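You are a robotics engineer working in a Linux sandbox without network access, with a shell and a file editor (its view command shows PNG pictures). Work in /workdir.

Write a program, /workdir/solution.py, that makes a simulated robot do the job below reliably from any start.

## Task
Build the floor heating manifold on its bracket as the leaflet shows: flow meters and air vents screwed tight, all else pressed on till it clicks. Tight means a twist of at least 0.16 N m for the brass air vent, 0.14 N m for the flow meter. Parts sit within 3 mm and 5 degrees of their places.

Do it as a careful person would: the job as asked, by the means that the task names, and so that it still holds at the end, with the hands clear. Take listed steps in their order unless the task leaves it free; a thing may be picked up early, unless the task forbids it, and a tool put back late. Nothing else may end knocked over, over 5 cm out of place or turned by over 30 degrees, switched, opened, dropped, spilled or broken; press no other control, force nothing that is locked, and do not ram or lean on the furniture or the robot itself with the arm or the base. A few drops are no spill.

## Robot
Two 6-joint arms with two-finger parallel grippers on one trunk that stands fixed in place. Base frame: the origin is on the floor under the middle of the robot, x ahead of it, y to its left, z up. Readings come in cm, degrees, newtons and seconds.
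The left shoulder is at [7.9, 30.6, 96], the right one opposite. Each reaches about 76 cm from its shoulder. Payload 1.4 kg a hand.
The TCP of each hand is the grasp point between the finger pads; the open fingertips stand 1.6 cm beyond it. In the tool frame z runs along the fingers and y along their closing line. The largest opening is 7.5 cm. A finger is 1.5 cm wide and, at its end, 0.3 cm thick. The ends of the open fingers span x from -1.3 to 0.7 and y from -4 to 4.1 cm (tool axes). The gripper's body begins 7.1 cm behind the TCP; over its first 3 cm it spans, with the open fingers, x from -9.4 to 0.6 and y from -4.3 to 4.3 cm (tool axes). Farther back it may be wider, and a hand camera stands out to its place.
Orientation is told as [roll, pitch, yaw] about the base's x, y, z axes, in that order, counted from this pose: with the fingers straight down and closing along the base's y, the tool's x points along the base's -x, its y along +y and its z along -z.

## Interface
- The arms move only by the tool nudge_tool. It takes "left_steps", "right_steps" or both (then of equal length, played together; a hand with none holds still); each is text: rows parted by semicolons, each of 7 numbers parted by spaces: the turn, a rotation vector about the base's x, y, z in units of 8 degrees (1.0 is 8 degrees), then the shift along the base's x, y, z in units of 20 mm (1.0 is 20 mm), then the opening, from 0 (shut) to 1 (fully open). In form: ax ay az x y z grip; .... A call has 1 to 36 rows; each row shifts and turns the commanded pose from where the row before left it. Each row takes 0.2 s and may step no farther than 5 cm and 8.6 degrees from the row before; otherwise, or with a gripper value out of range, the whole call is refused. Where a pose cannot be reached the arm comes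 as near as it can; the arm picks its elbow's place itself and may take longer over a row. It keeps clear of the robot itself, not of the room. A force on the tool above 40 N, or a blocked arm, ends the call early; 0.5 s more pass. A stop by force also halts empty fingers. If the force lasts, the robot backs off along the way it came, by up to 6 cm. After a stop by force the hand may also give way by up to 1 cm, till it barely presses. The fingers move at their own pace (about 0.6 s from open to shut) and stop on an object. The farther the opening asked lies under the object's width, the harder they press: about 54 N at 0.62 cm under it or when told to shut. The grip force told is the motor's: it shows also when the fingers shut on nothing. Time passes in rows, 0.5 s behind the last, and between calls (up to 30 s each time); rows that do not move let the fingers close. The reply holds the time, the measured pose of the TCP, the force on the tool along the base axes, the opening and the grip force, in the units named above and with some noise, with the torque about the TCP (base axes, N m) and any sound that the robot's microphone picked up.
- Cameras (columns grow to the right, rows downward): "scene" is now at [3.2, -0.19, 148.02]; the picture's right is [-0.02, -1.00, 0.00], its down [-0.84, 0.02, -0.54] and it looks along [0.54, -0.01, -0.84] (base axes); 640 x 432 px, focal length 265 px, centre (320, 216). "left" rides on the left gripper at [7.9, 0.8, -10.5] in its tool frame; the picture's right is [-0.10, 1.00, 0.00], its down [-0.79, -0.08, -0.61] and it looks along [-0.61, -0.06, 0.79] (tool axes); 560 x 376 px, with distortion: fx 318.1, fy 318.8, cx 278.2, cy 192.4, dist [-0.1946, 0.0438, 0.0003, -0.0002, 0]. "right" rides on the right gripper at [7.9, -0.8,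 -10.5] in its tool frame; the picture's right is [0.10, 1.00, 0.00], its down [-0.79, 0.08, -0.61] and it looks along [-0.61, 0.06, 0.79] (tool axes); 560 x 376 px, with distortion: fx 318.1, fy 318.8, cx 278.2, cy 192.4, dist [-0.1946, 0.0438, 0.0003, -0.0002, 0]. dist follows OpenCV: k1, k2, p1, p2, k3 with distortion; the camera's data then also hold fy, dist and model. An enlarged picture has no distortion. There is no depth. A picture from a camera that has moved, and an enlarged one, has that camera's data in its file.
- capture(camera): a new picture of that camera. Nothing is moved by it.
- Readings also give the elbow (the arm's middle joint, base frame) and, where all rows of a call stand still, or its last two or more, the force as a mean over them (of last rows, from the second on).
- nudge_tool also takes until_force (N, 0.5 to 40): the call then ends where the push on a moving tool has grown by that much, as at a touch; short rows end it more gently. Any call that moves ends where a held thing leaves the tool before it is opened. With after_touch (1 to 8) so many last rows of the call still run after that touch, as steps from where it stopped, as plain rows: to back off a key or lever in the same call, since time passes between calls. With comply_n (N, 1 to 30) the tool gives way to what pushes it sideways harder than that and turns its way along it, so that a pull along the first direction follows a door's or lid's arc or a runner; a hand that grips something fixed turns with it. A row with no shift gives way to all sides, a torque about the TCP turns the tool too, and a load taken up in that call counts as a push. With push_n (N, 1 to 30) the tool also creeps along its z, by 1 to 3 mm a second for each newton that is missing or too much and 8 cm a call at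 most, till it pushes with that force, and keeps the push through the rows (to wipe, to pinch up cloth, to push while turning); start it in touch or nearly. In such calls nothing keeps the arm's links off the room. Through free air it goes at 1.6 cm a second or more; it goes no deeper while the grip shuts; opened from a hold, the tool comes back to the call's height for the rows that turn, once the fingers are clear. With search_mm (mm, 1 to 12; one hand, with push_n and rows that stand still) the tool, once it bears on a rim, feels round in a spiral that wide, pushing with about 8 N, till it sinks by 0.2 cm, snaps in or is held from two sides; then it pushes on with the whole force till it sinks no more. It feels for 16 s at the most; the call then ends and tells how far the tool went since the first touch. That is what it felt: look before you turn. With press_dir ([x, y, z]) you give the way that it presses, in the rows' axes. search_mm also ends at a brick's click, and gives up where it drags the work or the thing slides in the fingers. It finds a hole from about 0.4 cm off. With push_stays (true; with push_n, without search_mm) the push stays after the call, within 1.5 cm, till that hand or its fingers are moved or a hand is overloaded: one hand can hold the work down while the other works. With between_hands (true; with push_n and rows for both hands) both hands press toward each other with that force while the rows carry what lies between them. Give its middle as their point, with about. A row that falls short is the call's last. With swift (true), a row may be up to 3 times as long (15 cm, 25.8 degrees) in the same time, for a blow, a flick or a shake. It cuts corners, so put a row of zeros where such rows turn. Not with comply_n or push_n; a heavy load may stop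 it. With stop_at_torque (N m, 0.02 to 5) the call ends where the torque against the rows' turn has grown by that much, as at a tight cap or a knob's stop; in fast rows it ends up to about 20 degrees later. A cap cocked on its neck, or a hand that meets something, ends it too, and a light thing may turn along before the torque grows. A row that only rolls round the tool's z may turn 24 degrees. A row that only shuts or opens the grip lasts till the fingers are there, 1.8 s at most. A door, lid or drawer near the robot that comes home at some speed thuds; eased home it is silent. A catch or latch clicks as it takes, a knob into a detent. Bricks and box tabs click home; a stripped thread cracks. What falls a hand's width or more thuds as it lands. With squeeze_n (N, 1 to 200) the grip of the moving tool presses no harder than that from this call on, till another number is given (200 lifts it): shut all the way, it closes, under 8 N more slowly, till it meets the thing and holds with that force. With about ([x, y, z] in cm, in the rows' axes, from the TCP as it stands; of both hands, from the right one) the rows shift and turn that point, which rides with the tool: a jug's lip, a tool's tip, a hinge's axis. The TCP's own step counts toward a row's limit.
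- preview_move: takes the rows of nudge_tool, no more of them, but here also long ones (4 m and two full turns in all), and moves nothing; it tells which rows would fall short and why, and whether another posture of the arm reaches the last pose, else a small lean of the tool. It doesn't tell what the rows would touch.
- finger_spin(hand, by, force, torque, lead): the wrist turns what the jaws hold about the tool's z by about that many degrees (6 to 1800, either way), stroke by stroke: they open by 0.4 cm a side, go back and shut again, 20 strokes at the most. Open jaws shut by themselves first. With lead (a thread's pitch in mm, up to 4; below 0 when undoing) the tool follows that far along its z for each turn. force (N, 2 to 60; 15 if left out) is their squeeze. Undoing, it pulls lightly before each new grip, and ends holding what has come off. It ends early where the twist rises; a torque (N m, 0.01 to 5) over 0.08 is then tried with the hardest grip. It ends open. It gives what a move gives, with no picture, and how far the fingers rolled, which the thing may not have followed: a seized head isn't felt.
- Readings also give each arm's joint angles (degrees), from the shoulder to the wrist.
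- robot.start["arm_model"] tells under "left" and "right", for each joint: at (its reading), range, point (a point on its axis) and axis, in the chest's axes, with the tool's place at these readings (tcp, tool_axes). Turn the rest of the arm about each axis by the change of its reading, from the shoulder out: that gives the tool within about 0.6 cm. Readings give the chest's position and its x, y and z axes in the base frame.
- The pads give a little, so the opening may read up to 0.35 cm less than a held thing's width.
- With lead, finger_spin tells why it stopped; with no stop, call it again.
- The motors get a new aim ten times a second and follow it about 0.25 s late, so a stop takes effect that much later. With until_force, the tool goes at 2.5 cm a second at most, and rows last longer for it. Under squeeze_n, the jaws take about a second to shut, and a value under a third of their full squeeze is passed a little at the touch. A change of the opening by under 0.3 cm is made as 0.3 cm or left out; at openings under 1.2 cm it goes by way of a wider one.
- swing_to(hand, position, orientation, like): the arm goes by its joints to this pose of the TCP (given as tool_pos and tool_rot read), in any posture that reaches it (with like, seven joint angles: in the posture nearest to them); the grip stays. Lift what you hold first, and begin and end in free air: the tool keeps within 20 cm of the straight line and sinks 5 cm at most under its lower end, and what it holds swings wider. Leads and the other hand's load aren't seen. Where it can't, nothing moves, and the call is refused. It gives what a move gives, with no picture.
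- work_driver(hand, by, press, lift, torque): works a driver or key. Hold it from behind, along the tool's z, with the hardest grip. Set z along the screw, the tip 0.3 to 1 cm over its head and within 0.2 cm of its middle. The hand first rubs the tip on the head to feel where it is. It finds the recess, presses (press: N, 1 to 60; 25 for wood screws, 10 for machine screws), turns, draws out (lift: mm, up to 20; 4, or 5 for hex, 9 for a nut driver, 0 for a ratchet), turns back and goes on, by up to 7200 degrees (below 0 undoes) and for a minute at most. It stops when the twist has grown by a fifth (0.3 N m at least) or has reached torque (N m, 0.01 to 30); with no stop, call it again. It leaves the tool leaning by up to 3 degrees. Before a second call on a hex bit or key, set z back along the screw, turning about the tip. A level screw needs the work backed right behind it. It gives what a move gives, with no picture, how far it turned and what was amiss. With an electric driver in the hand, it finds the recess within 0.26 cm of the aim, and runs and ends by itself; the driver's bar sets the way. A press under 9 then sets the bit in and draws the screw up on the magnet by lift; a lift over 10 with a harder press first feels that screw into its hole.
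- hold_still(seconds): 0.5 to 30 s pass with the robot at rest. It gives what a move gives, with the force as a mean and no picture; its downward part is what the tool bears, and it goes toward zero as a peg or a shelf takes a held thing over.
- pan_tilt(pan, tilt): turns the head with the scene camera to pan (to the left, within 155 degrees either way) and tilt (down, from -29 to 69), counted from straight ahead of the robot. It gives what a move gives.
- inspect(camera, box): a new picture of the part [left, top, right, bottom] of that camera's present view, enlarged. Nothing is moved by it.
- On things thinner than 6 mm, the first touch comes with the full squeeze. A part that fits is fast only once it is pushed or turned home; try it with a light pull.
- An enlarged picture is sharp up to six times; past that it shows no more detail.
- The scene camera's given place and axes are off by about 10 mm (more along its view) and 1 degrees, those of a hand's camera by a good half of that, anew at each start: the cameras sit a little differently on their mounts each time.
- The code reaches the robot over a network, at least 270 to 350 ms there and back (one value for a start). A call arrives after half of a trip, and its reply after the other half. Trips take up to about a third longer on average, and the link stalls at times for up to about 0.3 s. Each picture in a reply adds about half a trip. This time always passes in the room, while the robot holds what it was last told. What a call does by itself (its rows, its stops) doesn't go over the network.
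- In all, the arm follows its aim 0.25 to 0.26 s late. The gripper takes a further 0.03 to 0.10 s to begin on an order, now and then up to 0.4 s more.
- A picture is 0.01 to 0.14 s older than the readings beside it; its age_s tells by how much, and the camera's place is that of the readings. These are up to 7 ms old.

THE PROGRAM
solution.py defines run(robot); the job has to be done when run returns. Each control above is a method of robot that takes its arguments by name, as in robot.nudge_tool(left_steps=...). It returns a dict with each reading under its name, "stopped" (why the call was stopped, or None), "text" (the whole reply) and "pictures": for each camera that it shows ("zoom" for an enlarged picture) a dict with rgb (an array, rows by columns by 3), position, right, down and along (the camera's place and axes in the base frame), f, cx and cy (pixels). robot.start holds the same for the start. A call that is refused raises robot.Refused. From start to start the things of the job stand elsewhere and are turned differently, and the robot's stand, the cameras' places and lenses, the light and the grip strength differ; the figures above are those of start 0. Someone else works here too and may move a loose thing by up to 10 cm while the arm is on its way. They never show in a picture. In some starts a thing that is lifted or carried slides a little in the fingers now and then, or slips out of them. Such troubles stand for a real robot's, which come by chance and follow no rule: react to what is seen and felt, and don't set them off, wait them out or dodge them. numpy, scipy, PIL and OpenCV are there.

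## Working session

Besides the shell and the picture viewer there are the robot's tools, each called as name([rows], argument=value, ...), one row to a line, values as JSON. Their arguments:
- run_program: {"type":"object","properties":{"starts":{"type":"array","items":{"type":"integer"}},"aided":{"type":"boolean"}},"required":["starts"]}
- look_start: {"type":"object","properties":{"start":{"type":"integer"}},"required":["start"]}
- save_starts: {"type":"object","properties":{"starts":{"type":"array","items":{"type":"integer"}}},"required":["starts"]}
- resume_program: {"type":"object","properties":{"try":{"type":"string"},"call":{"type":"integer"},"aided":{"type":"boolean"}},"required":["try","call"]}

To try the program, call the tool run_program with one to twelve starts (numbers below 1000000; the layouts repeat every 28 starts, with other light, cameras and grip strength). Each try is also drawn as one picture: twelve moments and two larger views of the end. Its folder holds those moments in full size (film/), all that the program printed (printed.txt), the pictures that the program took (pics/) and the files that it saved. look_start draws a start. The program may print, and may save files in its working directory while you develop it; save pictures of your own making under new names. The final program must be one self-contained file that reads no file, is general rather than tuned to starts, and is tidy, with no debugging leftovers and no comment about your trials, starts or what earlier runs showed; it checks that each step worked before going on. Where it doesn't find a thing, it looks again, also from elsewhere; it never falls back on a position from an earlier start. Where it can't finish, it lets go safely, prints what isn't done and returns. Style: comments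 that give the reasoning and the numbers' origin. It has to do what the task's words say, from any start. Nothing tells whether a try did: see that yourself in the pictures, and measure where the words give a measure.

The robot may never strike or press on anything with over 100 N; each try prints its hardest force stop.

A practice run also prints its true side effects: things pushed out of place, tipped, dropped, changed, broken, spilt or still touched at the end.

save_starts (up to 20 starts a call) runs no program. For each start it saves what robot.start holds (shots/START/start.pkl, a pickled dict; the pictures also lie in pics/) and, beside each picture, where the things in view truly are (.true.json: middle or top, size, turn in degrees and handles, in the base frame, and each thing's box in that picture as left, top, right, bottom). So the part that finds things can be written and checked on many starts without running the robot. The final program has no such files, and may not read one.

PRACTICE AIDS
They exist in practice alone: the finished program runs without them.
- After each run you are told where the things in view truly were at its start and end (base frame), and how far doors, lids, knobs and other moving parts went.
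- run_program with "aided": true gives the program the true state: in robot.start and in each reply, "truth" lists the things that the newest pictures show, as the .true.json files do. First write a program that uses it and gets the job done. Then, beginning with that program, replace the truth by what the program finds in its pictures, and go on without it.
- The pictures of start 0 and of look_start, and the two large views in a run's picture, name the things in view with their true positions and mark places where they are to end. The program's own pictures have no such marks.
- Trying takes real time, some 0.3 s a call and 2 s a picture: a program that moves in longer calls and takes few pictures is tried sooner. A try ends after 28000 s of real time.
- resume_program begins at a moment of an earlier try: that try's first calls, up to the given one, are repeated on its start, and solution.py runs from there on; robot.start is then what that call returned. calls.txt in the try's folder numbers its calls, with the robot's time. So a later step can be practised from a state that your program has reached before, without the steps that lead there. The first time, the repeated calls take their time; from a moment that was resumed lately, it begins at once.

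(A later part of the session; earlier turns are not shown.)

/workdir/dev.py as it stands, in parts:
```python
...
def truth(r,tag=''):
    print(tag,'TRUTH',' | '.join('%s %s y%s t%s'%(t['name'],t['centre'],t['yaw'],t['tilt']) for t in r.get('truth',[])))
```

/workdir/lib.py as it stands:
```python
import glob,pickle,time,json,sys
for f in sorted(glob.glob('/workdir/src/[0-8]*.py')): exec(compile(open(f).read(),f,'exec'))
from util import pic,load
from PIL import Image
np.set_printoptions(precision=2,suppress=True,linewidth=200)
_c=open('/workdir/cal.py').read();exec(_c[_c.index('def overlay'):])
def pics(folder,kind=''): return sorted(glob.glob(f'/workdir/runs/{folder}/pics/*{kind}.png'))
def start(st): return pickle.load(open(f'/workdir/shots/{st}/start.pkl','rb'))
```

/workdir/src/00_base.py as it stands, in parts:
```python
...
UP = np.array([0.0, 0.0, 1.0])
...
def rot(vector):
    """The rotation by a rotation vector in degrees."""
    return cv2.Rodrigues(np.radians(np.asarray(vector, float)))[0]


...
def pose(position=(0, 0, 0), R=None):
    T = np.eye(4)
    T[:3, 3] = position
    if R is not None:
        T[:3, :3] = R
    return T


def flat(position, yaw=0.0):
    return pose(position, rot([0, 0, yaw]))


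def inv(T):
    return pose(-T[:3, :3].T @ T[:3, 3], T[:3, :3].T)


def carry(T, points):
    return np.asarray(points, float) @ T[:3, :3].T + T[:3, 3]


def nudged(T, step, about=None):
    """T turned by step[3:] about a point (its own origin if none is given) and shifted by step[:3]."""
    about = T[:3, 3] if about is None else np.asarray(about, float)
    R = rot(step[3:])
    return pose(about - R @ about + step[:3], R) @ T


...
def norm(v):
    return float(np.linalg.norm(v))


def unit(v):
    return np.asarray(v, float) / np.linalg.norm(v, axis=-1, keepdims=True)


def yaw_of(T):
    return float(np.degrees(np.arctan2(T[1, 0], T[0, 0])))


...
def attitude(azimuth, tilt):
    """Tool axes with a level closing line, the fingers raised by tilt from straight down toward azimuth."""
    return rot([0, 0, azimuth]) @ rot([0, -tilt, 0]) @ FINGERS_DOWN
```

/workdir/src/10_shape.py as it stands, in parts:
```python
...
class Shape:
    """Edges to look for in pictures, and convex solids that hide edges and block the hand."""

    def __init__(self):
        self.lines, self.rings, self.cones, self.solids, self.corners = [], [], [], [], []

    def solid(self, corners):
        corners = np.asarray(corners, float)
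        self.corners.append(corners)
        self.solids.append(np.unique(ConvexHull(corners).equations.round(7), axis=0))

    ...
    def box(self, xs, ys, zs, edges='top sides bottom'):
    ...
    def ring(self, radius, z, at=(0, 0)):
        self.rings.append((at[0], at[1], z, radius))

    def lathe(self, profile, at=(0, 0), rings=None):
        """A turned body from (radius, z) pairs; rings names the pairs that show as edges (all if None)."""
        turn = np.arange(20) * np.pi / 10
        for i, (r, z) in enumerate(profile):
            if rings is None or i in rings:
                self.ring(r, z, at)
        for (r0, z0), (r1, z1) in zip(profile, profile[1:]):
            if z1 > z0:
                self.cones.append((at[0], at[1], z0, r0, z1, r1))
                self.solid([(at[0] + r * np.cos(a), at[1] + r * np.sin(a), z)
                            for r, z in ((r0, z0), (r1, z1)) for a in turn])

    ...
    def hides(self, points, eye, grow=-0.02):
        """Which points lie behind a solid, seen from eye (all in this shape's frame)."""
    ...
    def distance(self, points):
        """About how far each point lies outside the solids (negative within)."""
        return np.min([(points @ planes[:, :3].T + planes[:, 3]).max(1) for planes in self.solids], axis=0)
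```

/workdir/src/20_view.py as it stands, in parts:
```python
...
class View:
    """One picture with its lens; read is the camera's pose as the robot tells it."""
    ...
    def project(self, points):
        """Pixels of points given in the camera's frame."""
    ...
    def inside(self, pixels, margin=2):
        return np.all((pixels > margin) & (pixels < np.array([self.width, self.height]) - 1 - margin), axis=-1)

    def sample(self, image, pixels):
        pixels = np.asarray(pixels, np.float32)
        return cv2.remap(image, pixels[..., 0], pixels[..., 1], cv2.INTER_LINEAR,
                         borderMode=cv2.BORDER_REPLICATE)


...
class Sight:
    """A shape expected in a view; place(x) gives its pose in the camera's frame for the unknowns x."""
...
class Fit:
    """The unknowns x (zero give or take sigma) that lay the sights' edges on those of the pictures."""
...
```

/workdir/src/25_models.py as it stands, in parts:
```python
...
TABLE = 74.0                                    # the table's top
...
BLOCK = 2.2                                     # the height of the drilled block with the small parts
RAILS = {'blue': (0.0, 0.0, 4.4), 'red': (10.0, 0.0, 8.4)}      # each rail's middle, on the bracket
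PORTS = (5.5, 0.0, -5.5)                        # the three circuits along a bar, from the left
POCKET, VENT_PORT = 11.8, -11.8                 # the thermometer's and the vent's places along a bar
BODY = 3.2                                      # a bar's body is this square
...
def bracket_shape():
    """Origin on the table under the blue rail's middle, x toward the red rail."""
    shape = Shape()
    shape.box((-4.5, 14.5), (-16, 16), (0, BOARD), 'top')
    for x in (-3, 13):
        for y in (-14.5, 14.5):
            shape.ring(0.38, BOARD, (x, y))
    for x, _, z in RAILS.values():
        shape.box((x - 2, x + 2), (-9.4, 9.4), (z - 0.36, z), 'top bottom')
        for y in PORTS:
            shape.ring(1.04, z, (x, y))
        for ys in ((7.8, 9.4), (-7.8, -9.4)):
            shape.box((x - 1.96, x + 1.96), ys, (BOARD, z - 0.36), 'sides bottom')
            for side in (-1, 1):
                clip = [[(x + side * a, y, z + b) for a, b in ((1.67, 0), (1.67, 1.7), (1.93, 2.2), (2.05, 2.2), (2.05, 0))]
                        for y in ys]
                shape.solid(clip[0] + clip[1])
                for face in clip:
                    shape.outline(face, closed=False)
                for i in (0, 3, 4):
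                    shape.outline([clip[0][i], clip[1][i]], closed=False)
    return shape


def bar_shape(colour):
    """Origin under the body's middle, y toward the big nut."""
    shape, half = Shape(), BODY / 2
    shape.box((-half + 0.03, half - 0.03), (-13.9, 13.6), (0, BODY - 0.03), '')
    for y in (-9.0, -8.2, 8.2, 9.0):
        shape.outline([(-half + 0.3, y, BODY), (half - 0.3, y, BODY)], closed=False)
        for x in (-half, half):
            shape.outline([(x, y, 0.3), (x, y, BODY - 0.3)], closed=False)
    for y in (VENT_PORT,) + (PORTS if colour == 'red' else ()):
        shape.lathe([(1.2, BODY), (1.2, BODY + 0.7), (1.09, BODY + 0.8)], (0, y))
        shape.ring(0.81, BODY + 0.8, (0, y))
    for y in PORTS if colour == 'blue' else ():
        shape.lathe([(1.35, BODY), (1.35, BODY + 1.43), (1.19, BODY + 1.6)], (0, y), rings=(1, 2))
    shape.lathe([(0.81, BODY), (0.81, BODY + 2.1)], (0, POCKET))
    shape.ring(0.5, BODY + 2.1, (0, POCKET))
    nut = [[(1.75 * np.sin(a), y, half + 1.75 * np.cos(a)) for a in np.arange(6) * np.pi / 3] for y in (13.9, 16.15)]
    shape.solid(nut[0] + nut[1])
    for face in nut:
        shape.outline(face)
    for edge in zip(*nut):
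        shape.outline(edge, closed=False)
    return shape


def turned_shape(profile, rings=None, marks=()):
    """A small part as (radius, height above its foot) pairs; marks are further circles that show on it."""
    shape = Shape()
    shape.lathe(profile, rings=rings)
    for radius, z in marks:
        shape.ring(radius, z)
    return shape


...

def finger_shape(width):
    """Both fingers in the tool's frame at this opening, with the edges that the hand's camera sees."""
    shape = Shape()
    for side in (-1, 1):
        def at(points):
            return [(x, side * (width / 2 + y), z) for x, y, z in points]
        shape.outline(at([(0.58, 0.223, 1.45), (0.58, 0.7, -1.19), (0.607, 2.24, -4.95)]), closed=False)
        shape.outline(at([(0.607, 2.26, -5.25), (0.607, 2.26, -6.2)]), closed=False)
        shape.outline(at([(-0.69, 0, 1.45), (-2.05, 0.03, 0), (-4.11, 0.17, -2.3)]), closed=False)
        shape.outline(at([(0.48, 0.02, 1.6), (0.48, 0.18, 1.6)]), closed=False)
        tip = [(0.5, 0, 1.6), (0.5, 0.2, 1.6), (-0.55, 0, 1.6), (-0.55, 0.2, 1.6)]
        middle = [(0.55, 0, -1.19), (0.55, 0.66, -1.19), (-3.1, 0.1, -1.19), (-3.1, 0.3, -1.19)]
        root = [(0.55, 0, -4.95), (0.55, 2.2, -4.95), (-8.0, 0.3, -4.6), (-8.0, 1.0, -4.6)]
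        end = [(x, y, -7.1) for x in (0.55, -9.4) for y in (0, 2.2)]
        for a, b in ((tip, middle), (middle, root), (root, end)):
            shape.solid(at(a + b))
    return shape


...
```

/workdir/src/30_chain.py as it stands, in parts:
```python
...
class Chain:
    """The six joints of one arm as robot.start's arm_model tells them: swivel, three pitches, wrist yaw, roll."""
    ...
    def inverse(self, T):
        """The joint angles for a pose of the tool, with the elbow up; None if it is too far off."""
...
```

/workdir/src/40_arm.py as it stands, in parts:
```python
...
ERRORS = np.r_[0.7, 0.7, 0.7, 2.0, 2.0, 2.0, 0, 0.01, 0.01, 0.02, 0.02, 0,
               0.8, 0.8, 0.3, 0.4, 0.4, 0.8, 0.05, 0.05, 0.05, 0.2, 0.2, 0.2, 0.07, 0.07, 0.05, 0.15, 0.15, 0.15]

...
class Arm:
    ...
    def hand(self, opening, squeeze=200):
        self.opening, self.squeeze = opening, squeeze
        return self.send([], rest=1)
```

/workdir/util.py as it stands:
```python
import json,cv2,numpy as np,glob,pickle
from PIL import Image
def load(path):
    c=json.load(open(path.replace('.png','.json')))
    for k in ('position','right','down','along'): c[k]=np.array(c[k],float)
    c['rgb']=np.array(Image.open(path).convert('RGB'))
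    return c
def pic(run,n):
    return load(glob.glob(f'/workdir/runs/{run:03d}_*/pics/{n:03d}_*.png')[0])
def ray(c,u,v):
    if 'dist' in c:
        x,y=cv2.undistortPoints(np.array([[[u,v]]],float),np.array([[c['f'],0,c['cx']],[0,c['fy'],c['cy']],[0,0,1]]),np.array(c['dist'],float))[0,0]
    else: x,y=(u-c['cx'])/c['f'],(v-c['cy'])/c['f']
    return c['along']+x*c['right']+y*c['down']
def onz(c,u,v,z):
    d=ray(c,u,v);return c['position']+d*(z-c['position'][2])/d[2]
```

View /workdir/tmp/a.png

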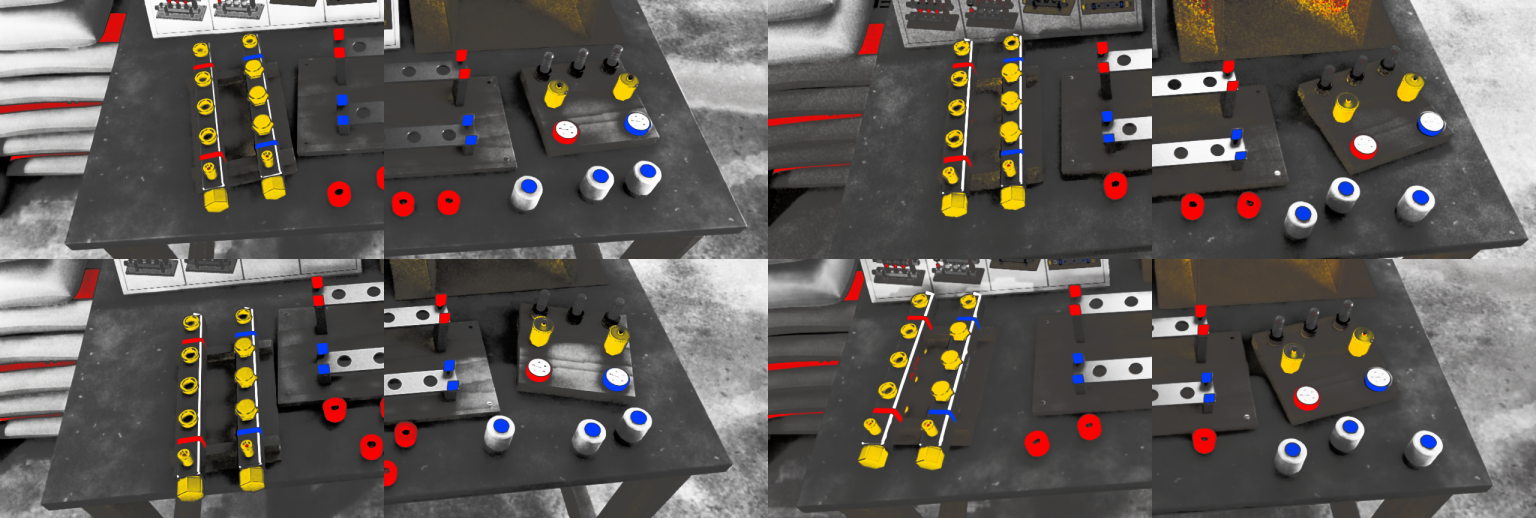

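```bash
cd /workdir; python - <<'EOF'
import re
p='src/10_shape.py';s=open(p).read()
s=s.replace('''    """Edges to look for in pictures, and convex solids that hide edges and block the hand."""''','''    """Edges and coloured spots to look for in pictures, and convex solids that hide them and block the hand."""''')
s=s.replace("self.lines, self.rings, self.cones, self.solids, self.corners = [], [], [], [], []","self.lines, self.rings, self.cones, self.solids, self.corners, self.spots = [], [], [], [], [], {}")
s=s.replace('''    def lathe(self, profile, at=(0, 0), rings=None):''','''    def paint(self, colour, point, normal=UP):
        self.spots.setdefault(colour, []).append(np.r_[point, normal])

    def paint_round(self, colour, radius, z, normal, at=(0, 0)):
        """Spots all round; normal is given as (outward, upward)."""
        for a in np.arange(12) * np.pi / 6:
            out = np.array([np.cos(a), np.sin(a), 0])
            self.paint(colour, np.r_[at, z] + radius * out, normal[0] * out + normal[1] * UP)

    def lathe(self, profile, at=(0, 0), rings=None):''')
open(p,'w').write(s)
p='src/25_models.py';s=open(p).read()
s=s.replace("    for x, _, z in RAILS.values():\n","    for colour, (x, _, z) in RAILS.items():\n")
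s=s.replace("""                shape.solid(clip[0] + clip[1])
""","""                shape.solid(clip[0] + clip[1])
                shape.paint(colour, (x + side * 1.86 - 0.2, np.mean(ys), z + 1.2), (-1, 0, 0))
""")
s=s.replace("""    for y in (VENT_PORT,) + (PORTS""","""    for y in (-8.6, 8.6):
        for x in (-0.8, 0.8):
            shape.paint(colour, (x, y, BODY))
    for y in PORTS + (VENT_PORT,):
        shape.paint_round('brass', 1.0, BODY + (1.6 if colour == 'blue' and y in PORTS else 0.8), (0, 1), (0, y))
    shape.paint_round('brass', 0.82, BODY + 1.3, (1, 0), (0, POCKET))
    for y in (14.5, 15.0, 15.5):
        for x in (-1, -0.5, 0.5, 1):
            shape.paint('brass', (x, y, half + 1.76 - 0.577 * abs(x)))
    for y in (VENT_PORT,) + (PORTS""")
a=s.index('def turned_shape');b=s.index('def finger_shape')
s=s[:a]+'''def turned_shape(profile, rings, colours, marks=()):
    """A small part from (radius, height above its foot) pairs. Of these, rings show as edges; marks are further
    circles on it. colours holds (colour, radius, height, normal) of bands of spots, its main colour first."""
    shape = Shape()
    shape.lathe(profile, rings=rings)
    for radius, z in marks:
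        shape.ring(radius, z)
    for band in colours:
        shape.paint_round(*band)
    return shape


def dial_shape(colour):
    return turned_shape([(0.3, 0), (0.3, 2.0), (2.0, 2.0), (2.0, 3.1), (1.85, 3.3)], (0, 2, 3, 4),
                        [(colour, 2.0, 2.6, SIDE), (colour, 1.2, 2.0, UNDER), ('white', 1.3, 3.3, TOP)], [(1.68, 3.3)])


def block_shape():
    shape = Shape()
    shape.box((-8.75, 8.75), (-9, 9), (0, BLOCK))
    return shape


SIDE, TOP, UNDER = (1, 0), (0, 1), (0, -1)
SHAPES = {
    'bracket': bracket_shape(),
    'block': block_shape(),
    'blue bar': bar_shape('blue'),
    'red bar': bar_shape('red'),
    'flow meter': turned_shape(
        [(0.75, 0), (0.75, 0.8), (1.27, 0.8), (1.27, 2.48), (1.18, 2.6), (0.8, 2.6), (0.8, 6.3), (0.68, 6.4)],
        (0, 2, 3, 4, 5, 7), [('black', 1.27, 1.3, SIDE), ('black', 1.27, 2.1, SIDE), ('black', 1.05, 2.6, TOP),
                             ('grey', 0.8, 4.5, SIDE), ('grey', 0.8, 5.7, SIDE)]),
    'air vent': turned_shape(
        [(0.75, 0), (0.75, 0.8), (1.2, 0.8), (1.2, 1.8), (1.62, 1.8), (1.62, 4.8), (1.44, 5.0), (0.37, 5.0), (0.37, 5.8)],
        (0, 4, 5, 6, 7, 8), [('brass', 1.62, 2.3, SIDE), ('brass', 1.62, 3.3, SIDE), ('brass', 1.62, 4.3, SIDE),
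                             ('brass', 1.1, 5.0, TOP)]),
    'collar': turned_shape([(1.6, 0), (1.6, 1.77)], (0, 1),
                           [('red', 1.6, 0.5, SIDE), ('red', 1.22, 1.8, TOP), ('red', 1.45, 0, UNDER)], [(0.83, 1.8)]),
    'valve head': turned_shape(
        [(1.95, 0), (1.95, 1.29), (2.0, 1.29), (2.0, 4.78), (1.8, 4.98), (1.04, 4.98), (1.04, 5.4)], (0, 2, 3, 4, 5, 6),
        [('white', 2.0, 2.5, SIDE), ('white', 2.0, 4.0, SIDE), ('white', 1.5, 5.0, TOP), ('blue', 0.6, 5.4, TOP)]),
    'blue thermometer': dial_shape('blue'),
    'red thermometer': dial_shape('red'),
}


'''+s[b:]
open(p,'w').write(s)
EOF
cat > src/28_find.py <<'EOF'


# ---------------------------------------------------------------- finding things by colour, then by their edges

def colour_maps(view, cast):
    """How much each pixel looks like each colour, from 0 to 1. cast is the camera's mean colour over the room."""
    def above(value, softness):
        return 1 / (1 + np.exp(np.clip(-value / softness, -30, 30)))

    logs = np.log((view.smooth + 4) / (cast / cast.mean()).astype(np.float32))
    red, green, blue = logs.transpose(2, 0, 1)
    chroma, light = logs.max(2) - logs.min(2), logs.max(2)
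    around = cv2.medianBlur(np.clip(40 * light, 0, 255).astype(np.uint8), 91) / np.float32(40)
    return {'red': above(red - np.maximum(green, blue) - 0.5, 0.08),
            'blue': above(blue - red - 0.6, 0.07) * above(blue - green - 0.25, 0.05),
            'brass': above(green - blue - 0.5, 0.08) * above(red - green + 0.05, 0.04) * above(0.5 - red + green, 0.06),
            'white': above(light - np.median(light) - 0.15, 0.1) * above(0.35 - chroma, 0.05),
            'grey': above(light - around + 0.35, 0.1) * above(0.3 - chroma, 0.05),
            'black': above(around - light - 0.45, 0.1) * above(0.4 - chroma, 0.06)}


def colour_scores(view, camera, maps, shape, T, shifts):
    """How well the picture's colours fit the shape at pose T, for each of these shifts of it."""
    eye = carry(inv(T), camera[:3, 3] - shifts.mean(0))
    moved = (shifts @ camera[:3, :3]).astype(np.float32)[:, None]

    def mean(colour, points):
        pixels = view.project(carry(inv(camera) @ T, points).astype(np.float32) + moved)
        return (view.sample(maps[colour], pixels) * view.inside(pixels)).mean(1)

    scores = []
    for colour, spots in shape.spots.items():
        points, normals = np.array(spots)[:, :3], np.array(spots)[:, 3:]
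        facing = np.einsum('ij,ij->i', normals, unit(eye - points)) > 0.3
        facing[facing] = ~shape.hides((points + 0.05 * normals)[facing], eye)
        if facing.any():
            scores.append(mean(colour, points[facing]))
    # A small part's main colour must end at its outline, which tells it from larger patches of that colour.
    corners = np.vstack(shape.corners)
    if np.ptp(corners, axis=0).max() < 10:
        axes = np.linalg.svd((eye - corners.mean(0))[None])[2][1:]
        ways = np.array([[np.cos(a), np.sin(a)] for a in np.arange(12) * np.pi / 6]) @ axes
        scores[0] = scores[0] * (1 - mean(next(iter(shape.spots)), corners[np.argmax(ways @ corners.T, 1)] + 0.6 * ways))
    return np.prod(scores, axis=0) ** (1 / len(scores))


def refit(view, camera, shape, T, sigma, covers=()):
    """Fits the shape's edges to the picture from pose T on; gives the new pose and the fit."""
    fit = Fit([Sight(view, shape, lambda x: inv(camera) @ nudged(T, x), covers)], np.maximum(sigma, 1e-3))
    return nudged(T, fit.x), fit


def scan(view, camera, maps, shape, rests, count):
    """Up to count best places of a shape in the picture, as (merit, pose). rests are ways it may lie, at x = y = 0."""
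    large = np.ptp(np.vstack(shape.corners), axis=0).max() > 10
    pitch = 0.7 if large else 0.35
    rays = view.rays([(u, v) for u in (0, view.width) for v in (0, view.height)]) @ camera[:3, :3].T
    corners = camera[:2, 3] + rays[:, :2] * ((TABLE - camera[2, 3]) / rays[:, 2:])
    xs, ys = (np.arange(low, high, pitch) for low, high in zip(corners.min(0), np.minimum(corners.max(0), (REACH_X, 99))))
    shifts = np.array([(x, y, 0) for x in xs for y in ys])
    scores = np.array([colour_scores(view, camera, maps, shape, rest, shifts) for rest in rests])
    best, found = scores.max(0), []
    while len(found) < count and best.max() > 0.2:
        k = np.argmax(best)
        T = nudged(rests[np.argmax(scores[:, k])], np.r_[shifts[k], 0, 0, 0])
        T, fit = refit(view, camera, shape, T, [pitch, pitch, 0.1, 0.3, 0.3, 3])
        found.append((fit.support * colour_scores(view, camera, maps, shape, T, np.zeros((1, 3)))[0], T))
        best[np.linalg.norm(shifts - shifts[k], axis=1) < 2.5] = 0
    return sorted(found, key=lambda f: -f[0])
EOF
sed -i "s/^TABLE = 74.0 .*/&\nREACH_X = 77.0                                  # nothing farther ahead is within the arms' reach/" src/25_models.py
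sed -i 's/BRACKET/SHAPES["bracket"]/g' devx.py exp.py
cat > t7.py <<'EOF'
from lib import *
NAMES={'red flow bar':'red bar','blue return bar':'blue bar','flow meter':'flow meter','red locking collar':'collar','brass air vent':'air vent','white valve head':'valve head','red thermometer':'red thermometer','blue thermometer':'blue thermometer'}
FOOT={'flow meter':75.4,'air vent':75.4,'collar':74,'valve head':74,'red thermometer':74.2,'blue thermometer':74.2}
for st in map(int,sys.argv[1:]):
    f=f'011_start{st}';V=[View(load(p)) for p in pics(f,'zoom')];full=View(load(pics(f,'scene')[-1]));cast=full.rgb.reshape(-1,3).mean(0)
    tr=[t for t in pickle.load(open(f'runs/{f}/truth.pkl','rb')) if t['name'] in NAMES];t0=time.time()
    M=[colour_maps(v,cast) for v in V]
    r=scan(V[2],V[2].read,M[2],SHAPES['bracket'],[flat([0,0,74],y) for y in range(-30,31,4)],2)
    Bh,F=refit(V[0],V[0].read,SHAPES['bracket'],r[0][1],[1,1,1,.7,.7,1]);B=flat([Bh[0,3],Bh[1,3],74],yaw_of(Bh));cam=B@inv(Bh)@V[0].read
    print(st,cast,'bracket',[round(m,2) for m,_ in r],round(F.support,2),B[:2,3],round(yaw_of(B),1),round(time.time()-t0,1))
    for name in NAMES.values():
        rests=[flat([0,0,76.6],y) for y in range(40,141,4)] if 'bar' in name else [pose([0,0,FOOT[name]])]
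        res=[];t0=time.time()
        for v,m in zip(V[1:],M[1:]): res+=scan(v,cam,m,SHAPES[name],rests,2 if 'bar' in name else 5)
        res.sort(key=lambda r:-r[0]);out=[];P=np.array([t['centre'][:2] for t in tr if NAMES[t['name']]==name]);seen=set();bad=[]
        for m,T in res:
            p=carry(T,[0,.75*('bar' in name),0])[:2];k=np.argmin(np.linalg.norm(P-p,axis=1))
            if norm(P[k]-p)<2.5:
                if k not in seen: out.append('%.2f%s'%(m,(p-P[k]).round(1)));seen.add(k)
            else: bad.append('%.2f%s'%(m,p.round(0)))
        print('   ',name,*out,'MISSING'*(len(seen)<len(P)),'| false',*bad[:2],round(time.time()-t0,1))
EOF
python t7.py 1 3 7
```

```text
1 [77.76 75.7  69.61] bracket [np.float64(0.85), np.float64(0.13)] 0.84 [51.96 -7.68] -0.8 0.6
    red bar 0.71[-0.2 -1.2]  | false 0.20[36. 18.] 0.20[36. 18.] 3.5
    blue bar 0.76[-0.3 -1.2]  | false 0.05[ 49. -41.] 0.00[ 49. -31.] 3.4
    flow meter 0.78[-1.  -1.4] 0.77[-0.9 -1.3] 0.70[-1.1 -1.3]  | false 0.19[72. -6.] 0.19[ 61. -17.] 0.9
    collar 0.79[-0.6 -1. ] 0.78[-0.5 -1. ] 0.73[-0.4 -1. ]  | false 0.22[76. 41.] 0.21[ 52. -32.] 0.8
    air vent 0.68[-1.1 -1.2] 0.62[-0.9 -1.2]  | false 0.28[40. 11.] 0.27[38. 19.] 0.9
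    valve head 0.70[-1. -1.] 0.70[-0.9 -1.1] 0.70[-0.8 -1. ]  | false 0.14[ 54. -16.] 0.12[ 54. -16.] 1.0
    red thermometer 0.83[-0.8 -1.2]  | false 0.19[51. 50.] 0.17[60. 53.] 0.9
    blue thermometer 0.83[-1.  -1.1]  | false 0.11[53.  1.] 0.08[53.  0.] 0.8
3 [79.39 72.98 63.21] bracket [np.float64(0.81), np.float64(0.17)] 0.82 [48.68 -7.13] 0.1 0.6
    red bar 0.68[ 1.1 -0.6]  | false 0.20[36. 22.] 0.15[70. 24.] 3.2
    blue bar 0.70[ 1.1 -0.6]  | false 0.19[36. 14.] 0.18[36. 14.] 3.2
    flow meter 0.71[ 1.2 -0.6] 0.70[ 1.1 -0.5] 0.56[ 1.2 -0.6]  | false 0.30[ 38. -28.] 0.27[69.  7.] 0.9
    collar 0.74[ 1.  -0.6] 0.70[ 1.1 -0.7] 0.61[ 1.1 -0.6]  | false 0.21[73. 42.] 0.20[75. 42.] 0.8
    air vent 0.63[ 1.2 -0.5] 0.41[ 1.2 -0.6]  | false 0.28[39. 15.] 0.25[39. 15.] 0.9
    valve head 0.65[ 1.1 -0.7] 0.64[ 1.2 -0.6] 0.63[ 1.2 -0.6]  | false 0.17[ 51. -16.] 0.15[50.  1.] 0.9
    red thermometer 0.72[ 1.3 -0.7]  | false 0.17[58. 52.] 0.16[58. 49.] 0.8
    blue thermometer 0.66[ 1.3 -0.7]  | false 0.09[ 51. -17.] 0.07[ 55. -18.] 0.7
7 [82.77 83.9  77.46] bracket [np.float64(0.87), np.float64(0.17)] 0.88 [53.11 -4.85] 0.9 0.6
    red bar 0.74[0.  1.6]  | false 0.22[31. 21.] 0.07[57. 11.] 3.2
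    blue bar 0.75[0.2 1.6]  | false 0.22[32. 13.] 0.20[32. 13.] 3.3
    flow meter 0.80[1.1 1.9] 0.62[0.9 1.9] 0.51[1.2 1.8]  | false 0.37[47. 10.] 0.35[47. 10.] 0.8
    collar 0.82[0.5 1.5] 0.80[0.4 1.5] 0.67[0.5 1.5]  | false 0.18[ 55. -28.] 0.16[75. 44.] 0.8
    air vent 0.62[1.1 1.8] 0.42[1.  1.8]  | false 0.24[45. 15.] 0.23[35. 21.] 0.8
    valve head 0.69[1.  1.5] 0.67[0.8 1.5] 0.64[1.1 1.5]  | false 0.20[ 55. -13.] 0.17[ 55. -13.] 0.8
    red thermometer 0.72[1.  1.7]  | false 0.17[ 56. -27.] 0.17[59. 52.] 0.8
    blue thermometer 0.75[1.2 1.7]  | false 0.14[54.  3.] 0.09[ 57. -15.] 0.7
```

```bash
cd /workdir; sed -i 's/^STIFFNESS = .*/STIFFNESS = np.array([230, 330, 310, 11.8, 10, 10])     # N m per radian with which each joint seeks its aim/; s/0.8, 0.8, 0.3, 0.4, 0.4, 0.8, 0.05/1.2, 1.2, 0.3, 0.4, 0.4, 1.0, 0.05/' src/40_arm.py
cat > src/45_plan.py <<'EOF'


# ---------------------------------------------------------------- choosing how to hold the hand, and ways through the room

TOE = np.array([0.5, 0.0, 1.6])                 # the fingertips' lowest corner when the hand is tilted


class Thing:
    """Something on the table. It is fixed once it is known to stay where it is."""

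    def __init__(self, name, T, fixed=False):
        self.name, self.pose, self.fixed = name, T, fixed

    @property
    def shape(self):
        return SHAPES[self.name]


def chain_of(*corners, step=0.8):
    """Points along the lines from each corner to the next."""
    corners = np.array(corners, float)
    return np.vstack([np.linspace(a, b, int(norm(b - a) / step) + 2) for a, b in zip(corners, corners[1:])])


def hand_points(width):
    """Points on the hand in the tool's frame: those of the fingers, and those of its body and camera."""
    finger = np.vstack([chain_of((0.58, 0, -7), (0.58, 0, 1.6), (-0.6, 0, 1.6), (-2.05, 0, 0), (-4.1, 0.2, -2.3), step=0.5),
                        chain_of((0.58, 0.22, 1.6), (0.58, 0.7, -1.2), (0.6, 2.25, -5), (0.6, 2.25, -7), step=0.5)])
    finger[:, 1] += width / 2
    # The camera is a cube of 2.2 cm on a stalk; it is taken 0.8 cm larger because its mount varies.
    cube = [(8.6 + x, y, -11.4 + z) for x in (-1.5, 0, 1.5) for y in (-2.2, -0.7, 0.7, 2.2) for z in (-1.5, 0, 1.5)]
    body = [chain_of((0.7, -4.5, z), (0.7, 4.5, z), step=1.5) for z in (-7, -10)] + [chain_of((0, 0, -11), (8, 0, -11))]
    return np.vstack([finger, finger * [1, -1, 1]]), np.vstack(body + [cube])


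def room(points, things):
    """How far these points stay from the table and from the things."""
    least = points[:, 2].min() - TABLE
    for thing in things:
        local, corners = carry(inv(thing.pose), points), np.vstack(thing.shape.corners)
        near = np.all((local > corners.min(0) - 3) & (local < corners.max(0) + 3), axis=1)
        if near.any():
            least = min(least, thing.shape.distance(local[near]).min())
    return min(least, 3.0)


def grip_pose(foot, grip, azimuth, tilt):
    """The tool's pose on an upright part. grip tells how high and how far past the part's axis the toe goes."""
    R = attitude(azimuth, tilt)
    return foot @ pose(rot([0, 0, azimuth]) @ [grip[1], 0, grip[0]] - R @ TOE, R)


def ease(arm, T):
    """The least angle by which the joints stay within their useful ranges at this pose."""
    q = arm.chain.inverse(nudged(T, arm.shift))
    if q is None:
        return -99.0
    limits = arm.chain.limits.copy()
    limits[2, 0] = 25                           # the elbow is straight at 14 degrees
    limits[4] = 10, 170                         # beyond these, the wrist's pitch and roll axes nearly line up
    return float(np.minimum(q - limits[:, 0], limits[:, 1] - q).min())
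EOF
cat > t8.py <<'EOF'
from lib import *
class FA:
    def __init__(s,side): S=start(0);s.chain=Chain(S['arm_model'][side],np.array(S['chest position']));s.shift=np.zeros(6)
L=FA('left');R=FA('right')
for st in range(18):
    S=start(st);v=View(S['pictures']['scene']);tr=json.load(open(f'shots/{st}/pics/000_scene.true.json'))['things']
    r=scan(v,v.read,colour_maps(v,v.rgb.reshape(-1,3).mean(0)),SHAPES['bracket'],[flat([0,0,74],y) for y in range(-12,13,4)],1) if 0 else []
    bars={t['name'].split()[0]:flat(t['centre'][:2]+[76.6],t['yaw']+90)@pose([0,-.75,0]) for t in tr if t['name'].endswith(' bar')}
    if len(bars)<2: continue
    for B in (flat([54,-8,74],0),):
      for c in ('blue','red'):
        things=[Thing('bracket',B)]+[Thing(k+' bar',bars[k]) for k in bars if k==c or c=='blue']
        seat=B@pose(RAILS[c]);grip=(BODY+(.45 if c=='blue' else .1),.1);res=[]
        for tilt in range(25,66,5):
            for az in range(-90,11,5):
                Tp=grip_pose(bars[c],grip,az,tilt);Ts=grip_pose(seat,grip,az,tilt)
                e=min(ease(L,nudged(T,[0,0,h,0,0,0])) for T,h in ((Tp,0),(Tp,8),(Ts,0),(Ts,5)))
                if e<0: continue
                f,b=hand_points(4.5)
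                rm=min(room(carry(Tp,b),things),room(carry(Ts,b),things[:1]+[Thing('blue bar',B@pose(RAILS['blue']))]))
                res.append((round(min(e,rm*10),1),round(e),round(rm,1),tilt,az))
        res.sort(reverse=True);print(st,c,bars[c][:2,3],round(yaw_of(bars[c])),len(res),[tuple(map(float,x)) for x in res[:2]])
EOF
python t8.py
```

```text
0 blue [53.09 21.09] 113 65 [(30.0, 35.0, 3.0, 45.0, -60.0), (30.0, 32.0, 3.0, 50.0, -60.0)]
0 red [49.99 28.49] 113 17 [(9.6, 13.0, 1.0, 60.0, -35.0), (5.6, 6.0, 0.9, 55.0, -35.0)]
1 blue [55.44 14.83] 100 66 [(30.0, 35.0, 3.0, 50.0, -60.0), (30.0, 35.0, 3.0, 45.0, -55.0)]
1 red [54.04 22.73] 100 18 [(10.0, 10.0, 1.4, 60.0, -30.0), (9.6, 20.0, 1.0, 60.0, -35.0)]
2 blue [48.95 23.16] 87 106 [(30.0, 45.0, 3.0, 50.0, -60.0), (30.0, 43.0, 3.0, 55.0, -60.0)]
2 red [49.35 31.16] 87 28 [(15.3, 17.0, 1.5, 60.0, -15.0), (14.1, 24.0, 1.4, 60.0, -30.0)]
3 blue [52.95 16.33] 92 84 [(30.0, 39.0, 3.0, 50.0, -60.0), (30.0, 39.0, 3.0, 45.0, -50.0)]
3 red [52.65 24.33] 92 23 [(14.1, 20.0, 1.4, 60.0, -25.0), (14.1, 20.0, 1.4, 60.0, -30.0)]
4 blue [50.15 20.88] 96 90 [(30.0, 39.0, 3.0, 50.0, -60.0), (30.0, 39.0, 3.0, 45.0, -50.0)]
4 red [49.35 28.88] 96 25 [(14.1, 20.0, 1.4, 60.0, -25.0), (14.1, 20.0, 1.4, 60.0, -30.0)]
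5 blue [54.05 24.92] 84 107 [(30.0, 49.0, 3.0, 55.0, -60.0), (30.0, 47.0, 3.0, 50.0, -55.0)]
5 red [54.85 32.92] 84 28 [(15.3, 17.0, 1.5, 60.0, -15.0), (14.6, 15.0, 1.5, 65.0, -5.0)]
6 blue [55.55 23.03] 85 100 [(30.0, 47.0, 3.0, 55.0, -60.0), (30.0, 46.0, 3.0, 50.0, -55.0)]
6 red [56.25 31.03] 85 28 [(15.3, 17.0, 1.5, 60.0, -15.0), (14.1, 24.0, 1.4, 60.0, -30.0)]
7 blue [49.75 13.25] 94 80 [(30.0, 37.0, 3.0, 45.0, -50.0), (30.0, 37.0, 3.0, 45.0, -55.0)]
7 red [49.25 21.25] 94 22 [(14.1, 20.0, 1.4, 60.0, -30.0), (12.0, 12.0, 1.4, 60.0, -25.0)]
8 blue [50.55 24.81] 91 102 [(30.0, 45.0, 3.0, 50.0, -60.0), (30.0, 42.0, 3.0, 55.0, -60.0)]
8 red [50.45 32.81] 91 28 [(15.3, 17.0, 1.5, 60.0, -15.0), (14.1, 24.0, 1.4, 60.0, -30.0)]
9 blue [54.85 25.92] 84 108 [(30.0, 50.0, 3.0, 55.0, -60.0), (30.0, 47.0, 3.0, 50.0, -55.0)]
9 red [55.75 33.92] 84 28 [(15.3, 17.0, 1.5, 60.0, -15.0), (14.6, 15.0, 1.5, 65.0, -5.0)]
10 blue [55.64 21.31] 83 99 [(30.0, 47.0, 3.0, 55.0, -60.0), (30.0, 46.0, 3.0, 50.0, -55.0)]
10 red [56.64 29.21] 83 27 [(15.3, 17.0, 1.5, 60.0, -15.0), (14.1, 24.0, 1.4, 60.0, -30.0)]
11 blue [49.7  16.87] 111 64 [(30.0, 35.0, 3.0, 45.0, -60.0), (30.0, 31.0, 3.0, 50.0, -60.0)]
11 red [46.8  24.37] 111 15 [(5.6, 6.0, 0.9, 55.0, -35.0), (4.7, 5.0, 1.0, 60.0, -35.0)]
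12 blue [49.75 24.09] 89 105 [(30.0, 45.0, 3.0, 50.0, -60.0), (30.0, 42.0, 3.0, 55.0, -60.0)]
12 red [49.95 32.09] 89 28 [(15.3, 17.0, 1.5, 60.0, -15.0), (14.1, 24.0, 1.4, 60.0, -30.0)]
13 blue [55.61 16.13] 108 57 [(30.0, 33.0, 3.0, 45.0, -60.0), (30.0, 32.0, 3.0, 50.0, -60.0)]
13 red [53.11 23.73] 108 15 [(6.6, 7.0, 1.0, 60.0, -35.0), (5.6, 6.0, 0.9, 55.0, -35.0)]
14 blue [51.04 21.43] 100 86 [(30.0, 38.0, 3.0, 45.0, -50.0), (30.0, 37.0, 3.0, 50.0, -60.0)]
14 red [49.64 29.33] 100 24 [(14.1, 20.0, 1.4, 60.0, -25.0), (14.1, 20.0, 1.4, 60.0, -30.0)]
15 blue [52.25 22.73] 85 104 [(30.0, 45.0, 3.0, 55.0, -60.0), (30.0, 45.0, 3.0, 50.0, -55.0)]
15 red [52.95 30.63] 85 28 [(15.3, 17.0, 1.5, 60.0, -15.0), (14.1, 24.0, 1.4, 60.0, -30.0)]
16 blue [55.84 28.33] 100 90 [(30.0, 43.0, 3.0, 50.0, -60.0), (30.0, 40.0, 3.0, 50.0, -55.0)]
16 red [54.54 36.23] 100 25 [(14.1, 22.0, 1.4, 60.0, -30.0), (14.1, 21.0, 1.4, 60.0, -25.0)]
17 blue [56.89 24.81] 114 63 [(30.0, 35.0, 3.0, 45.0, -60.0), (30.0, 33.0, 3.0, 50.0, -60.0)]
17 red [53.69 32.11] 114 17 [(9.6, 17.0, 1.0, 60.0, -35.0), (5.6, 6.0, 0.9, 55.0, -35.0)]
```

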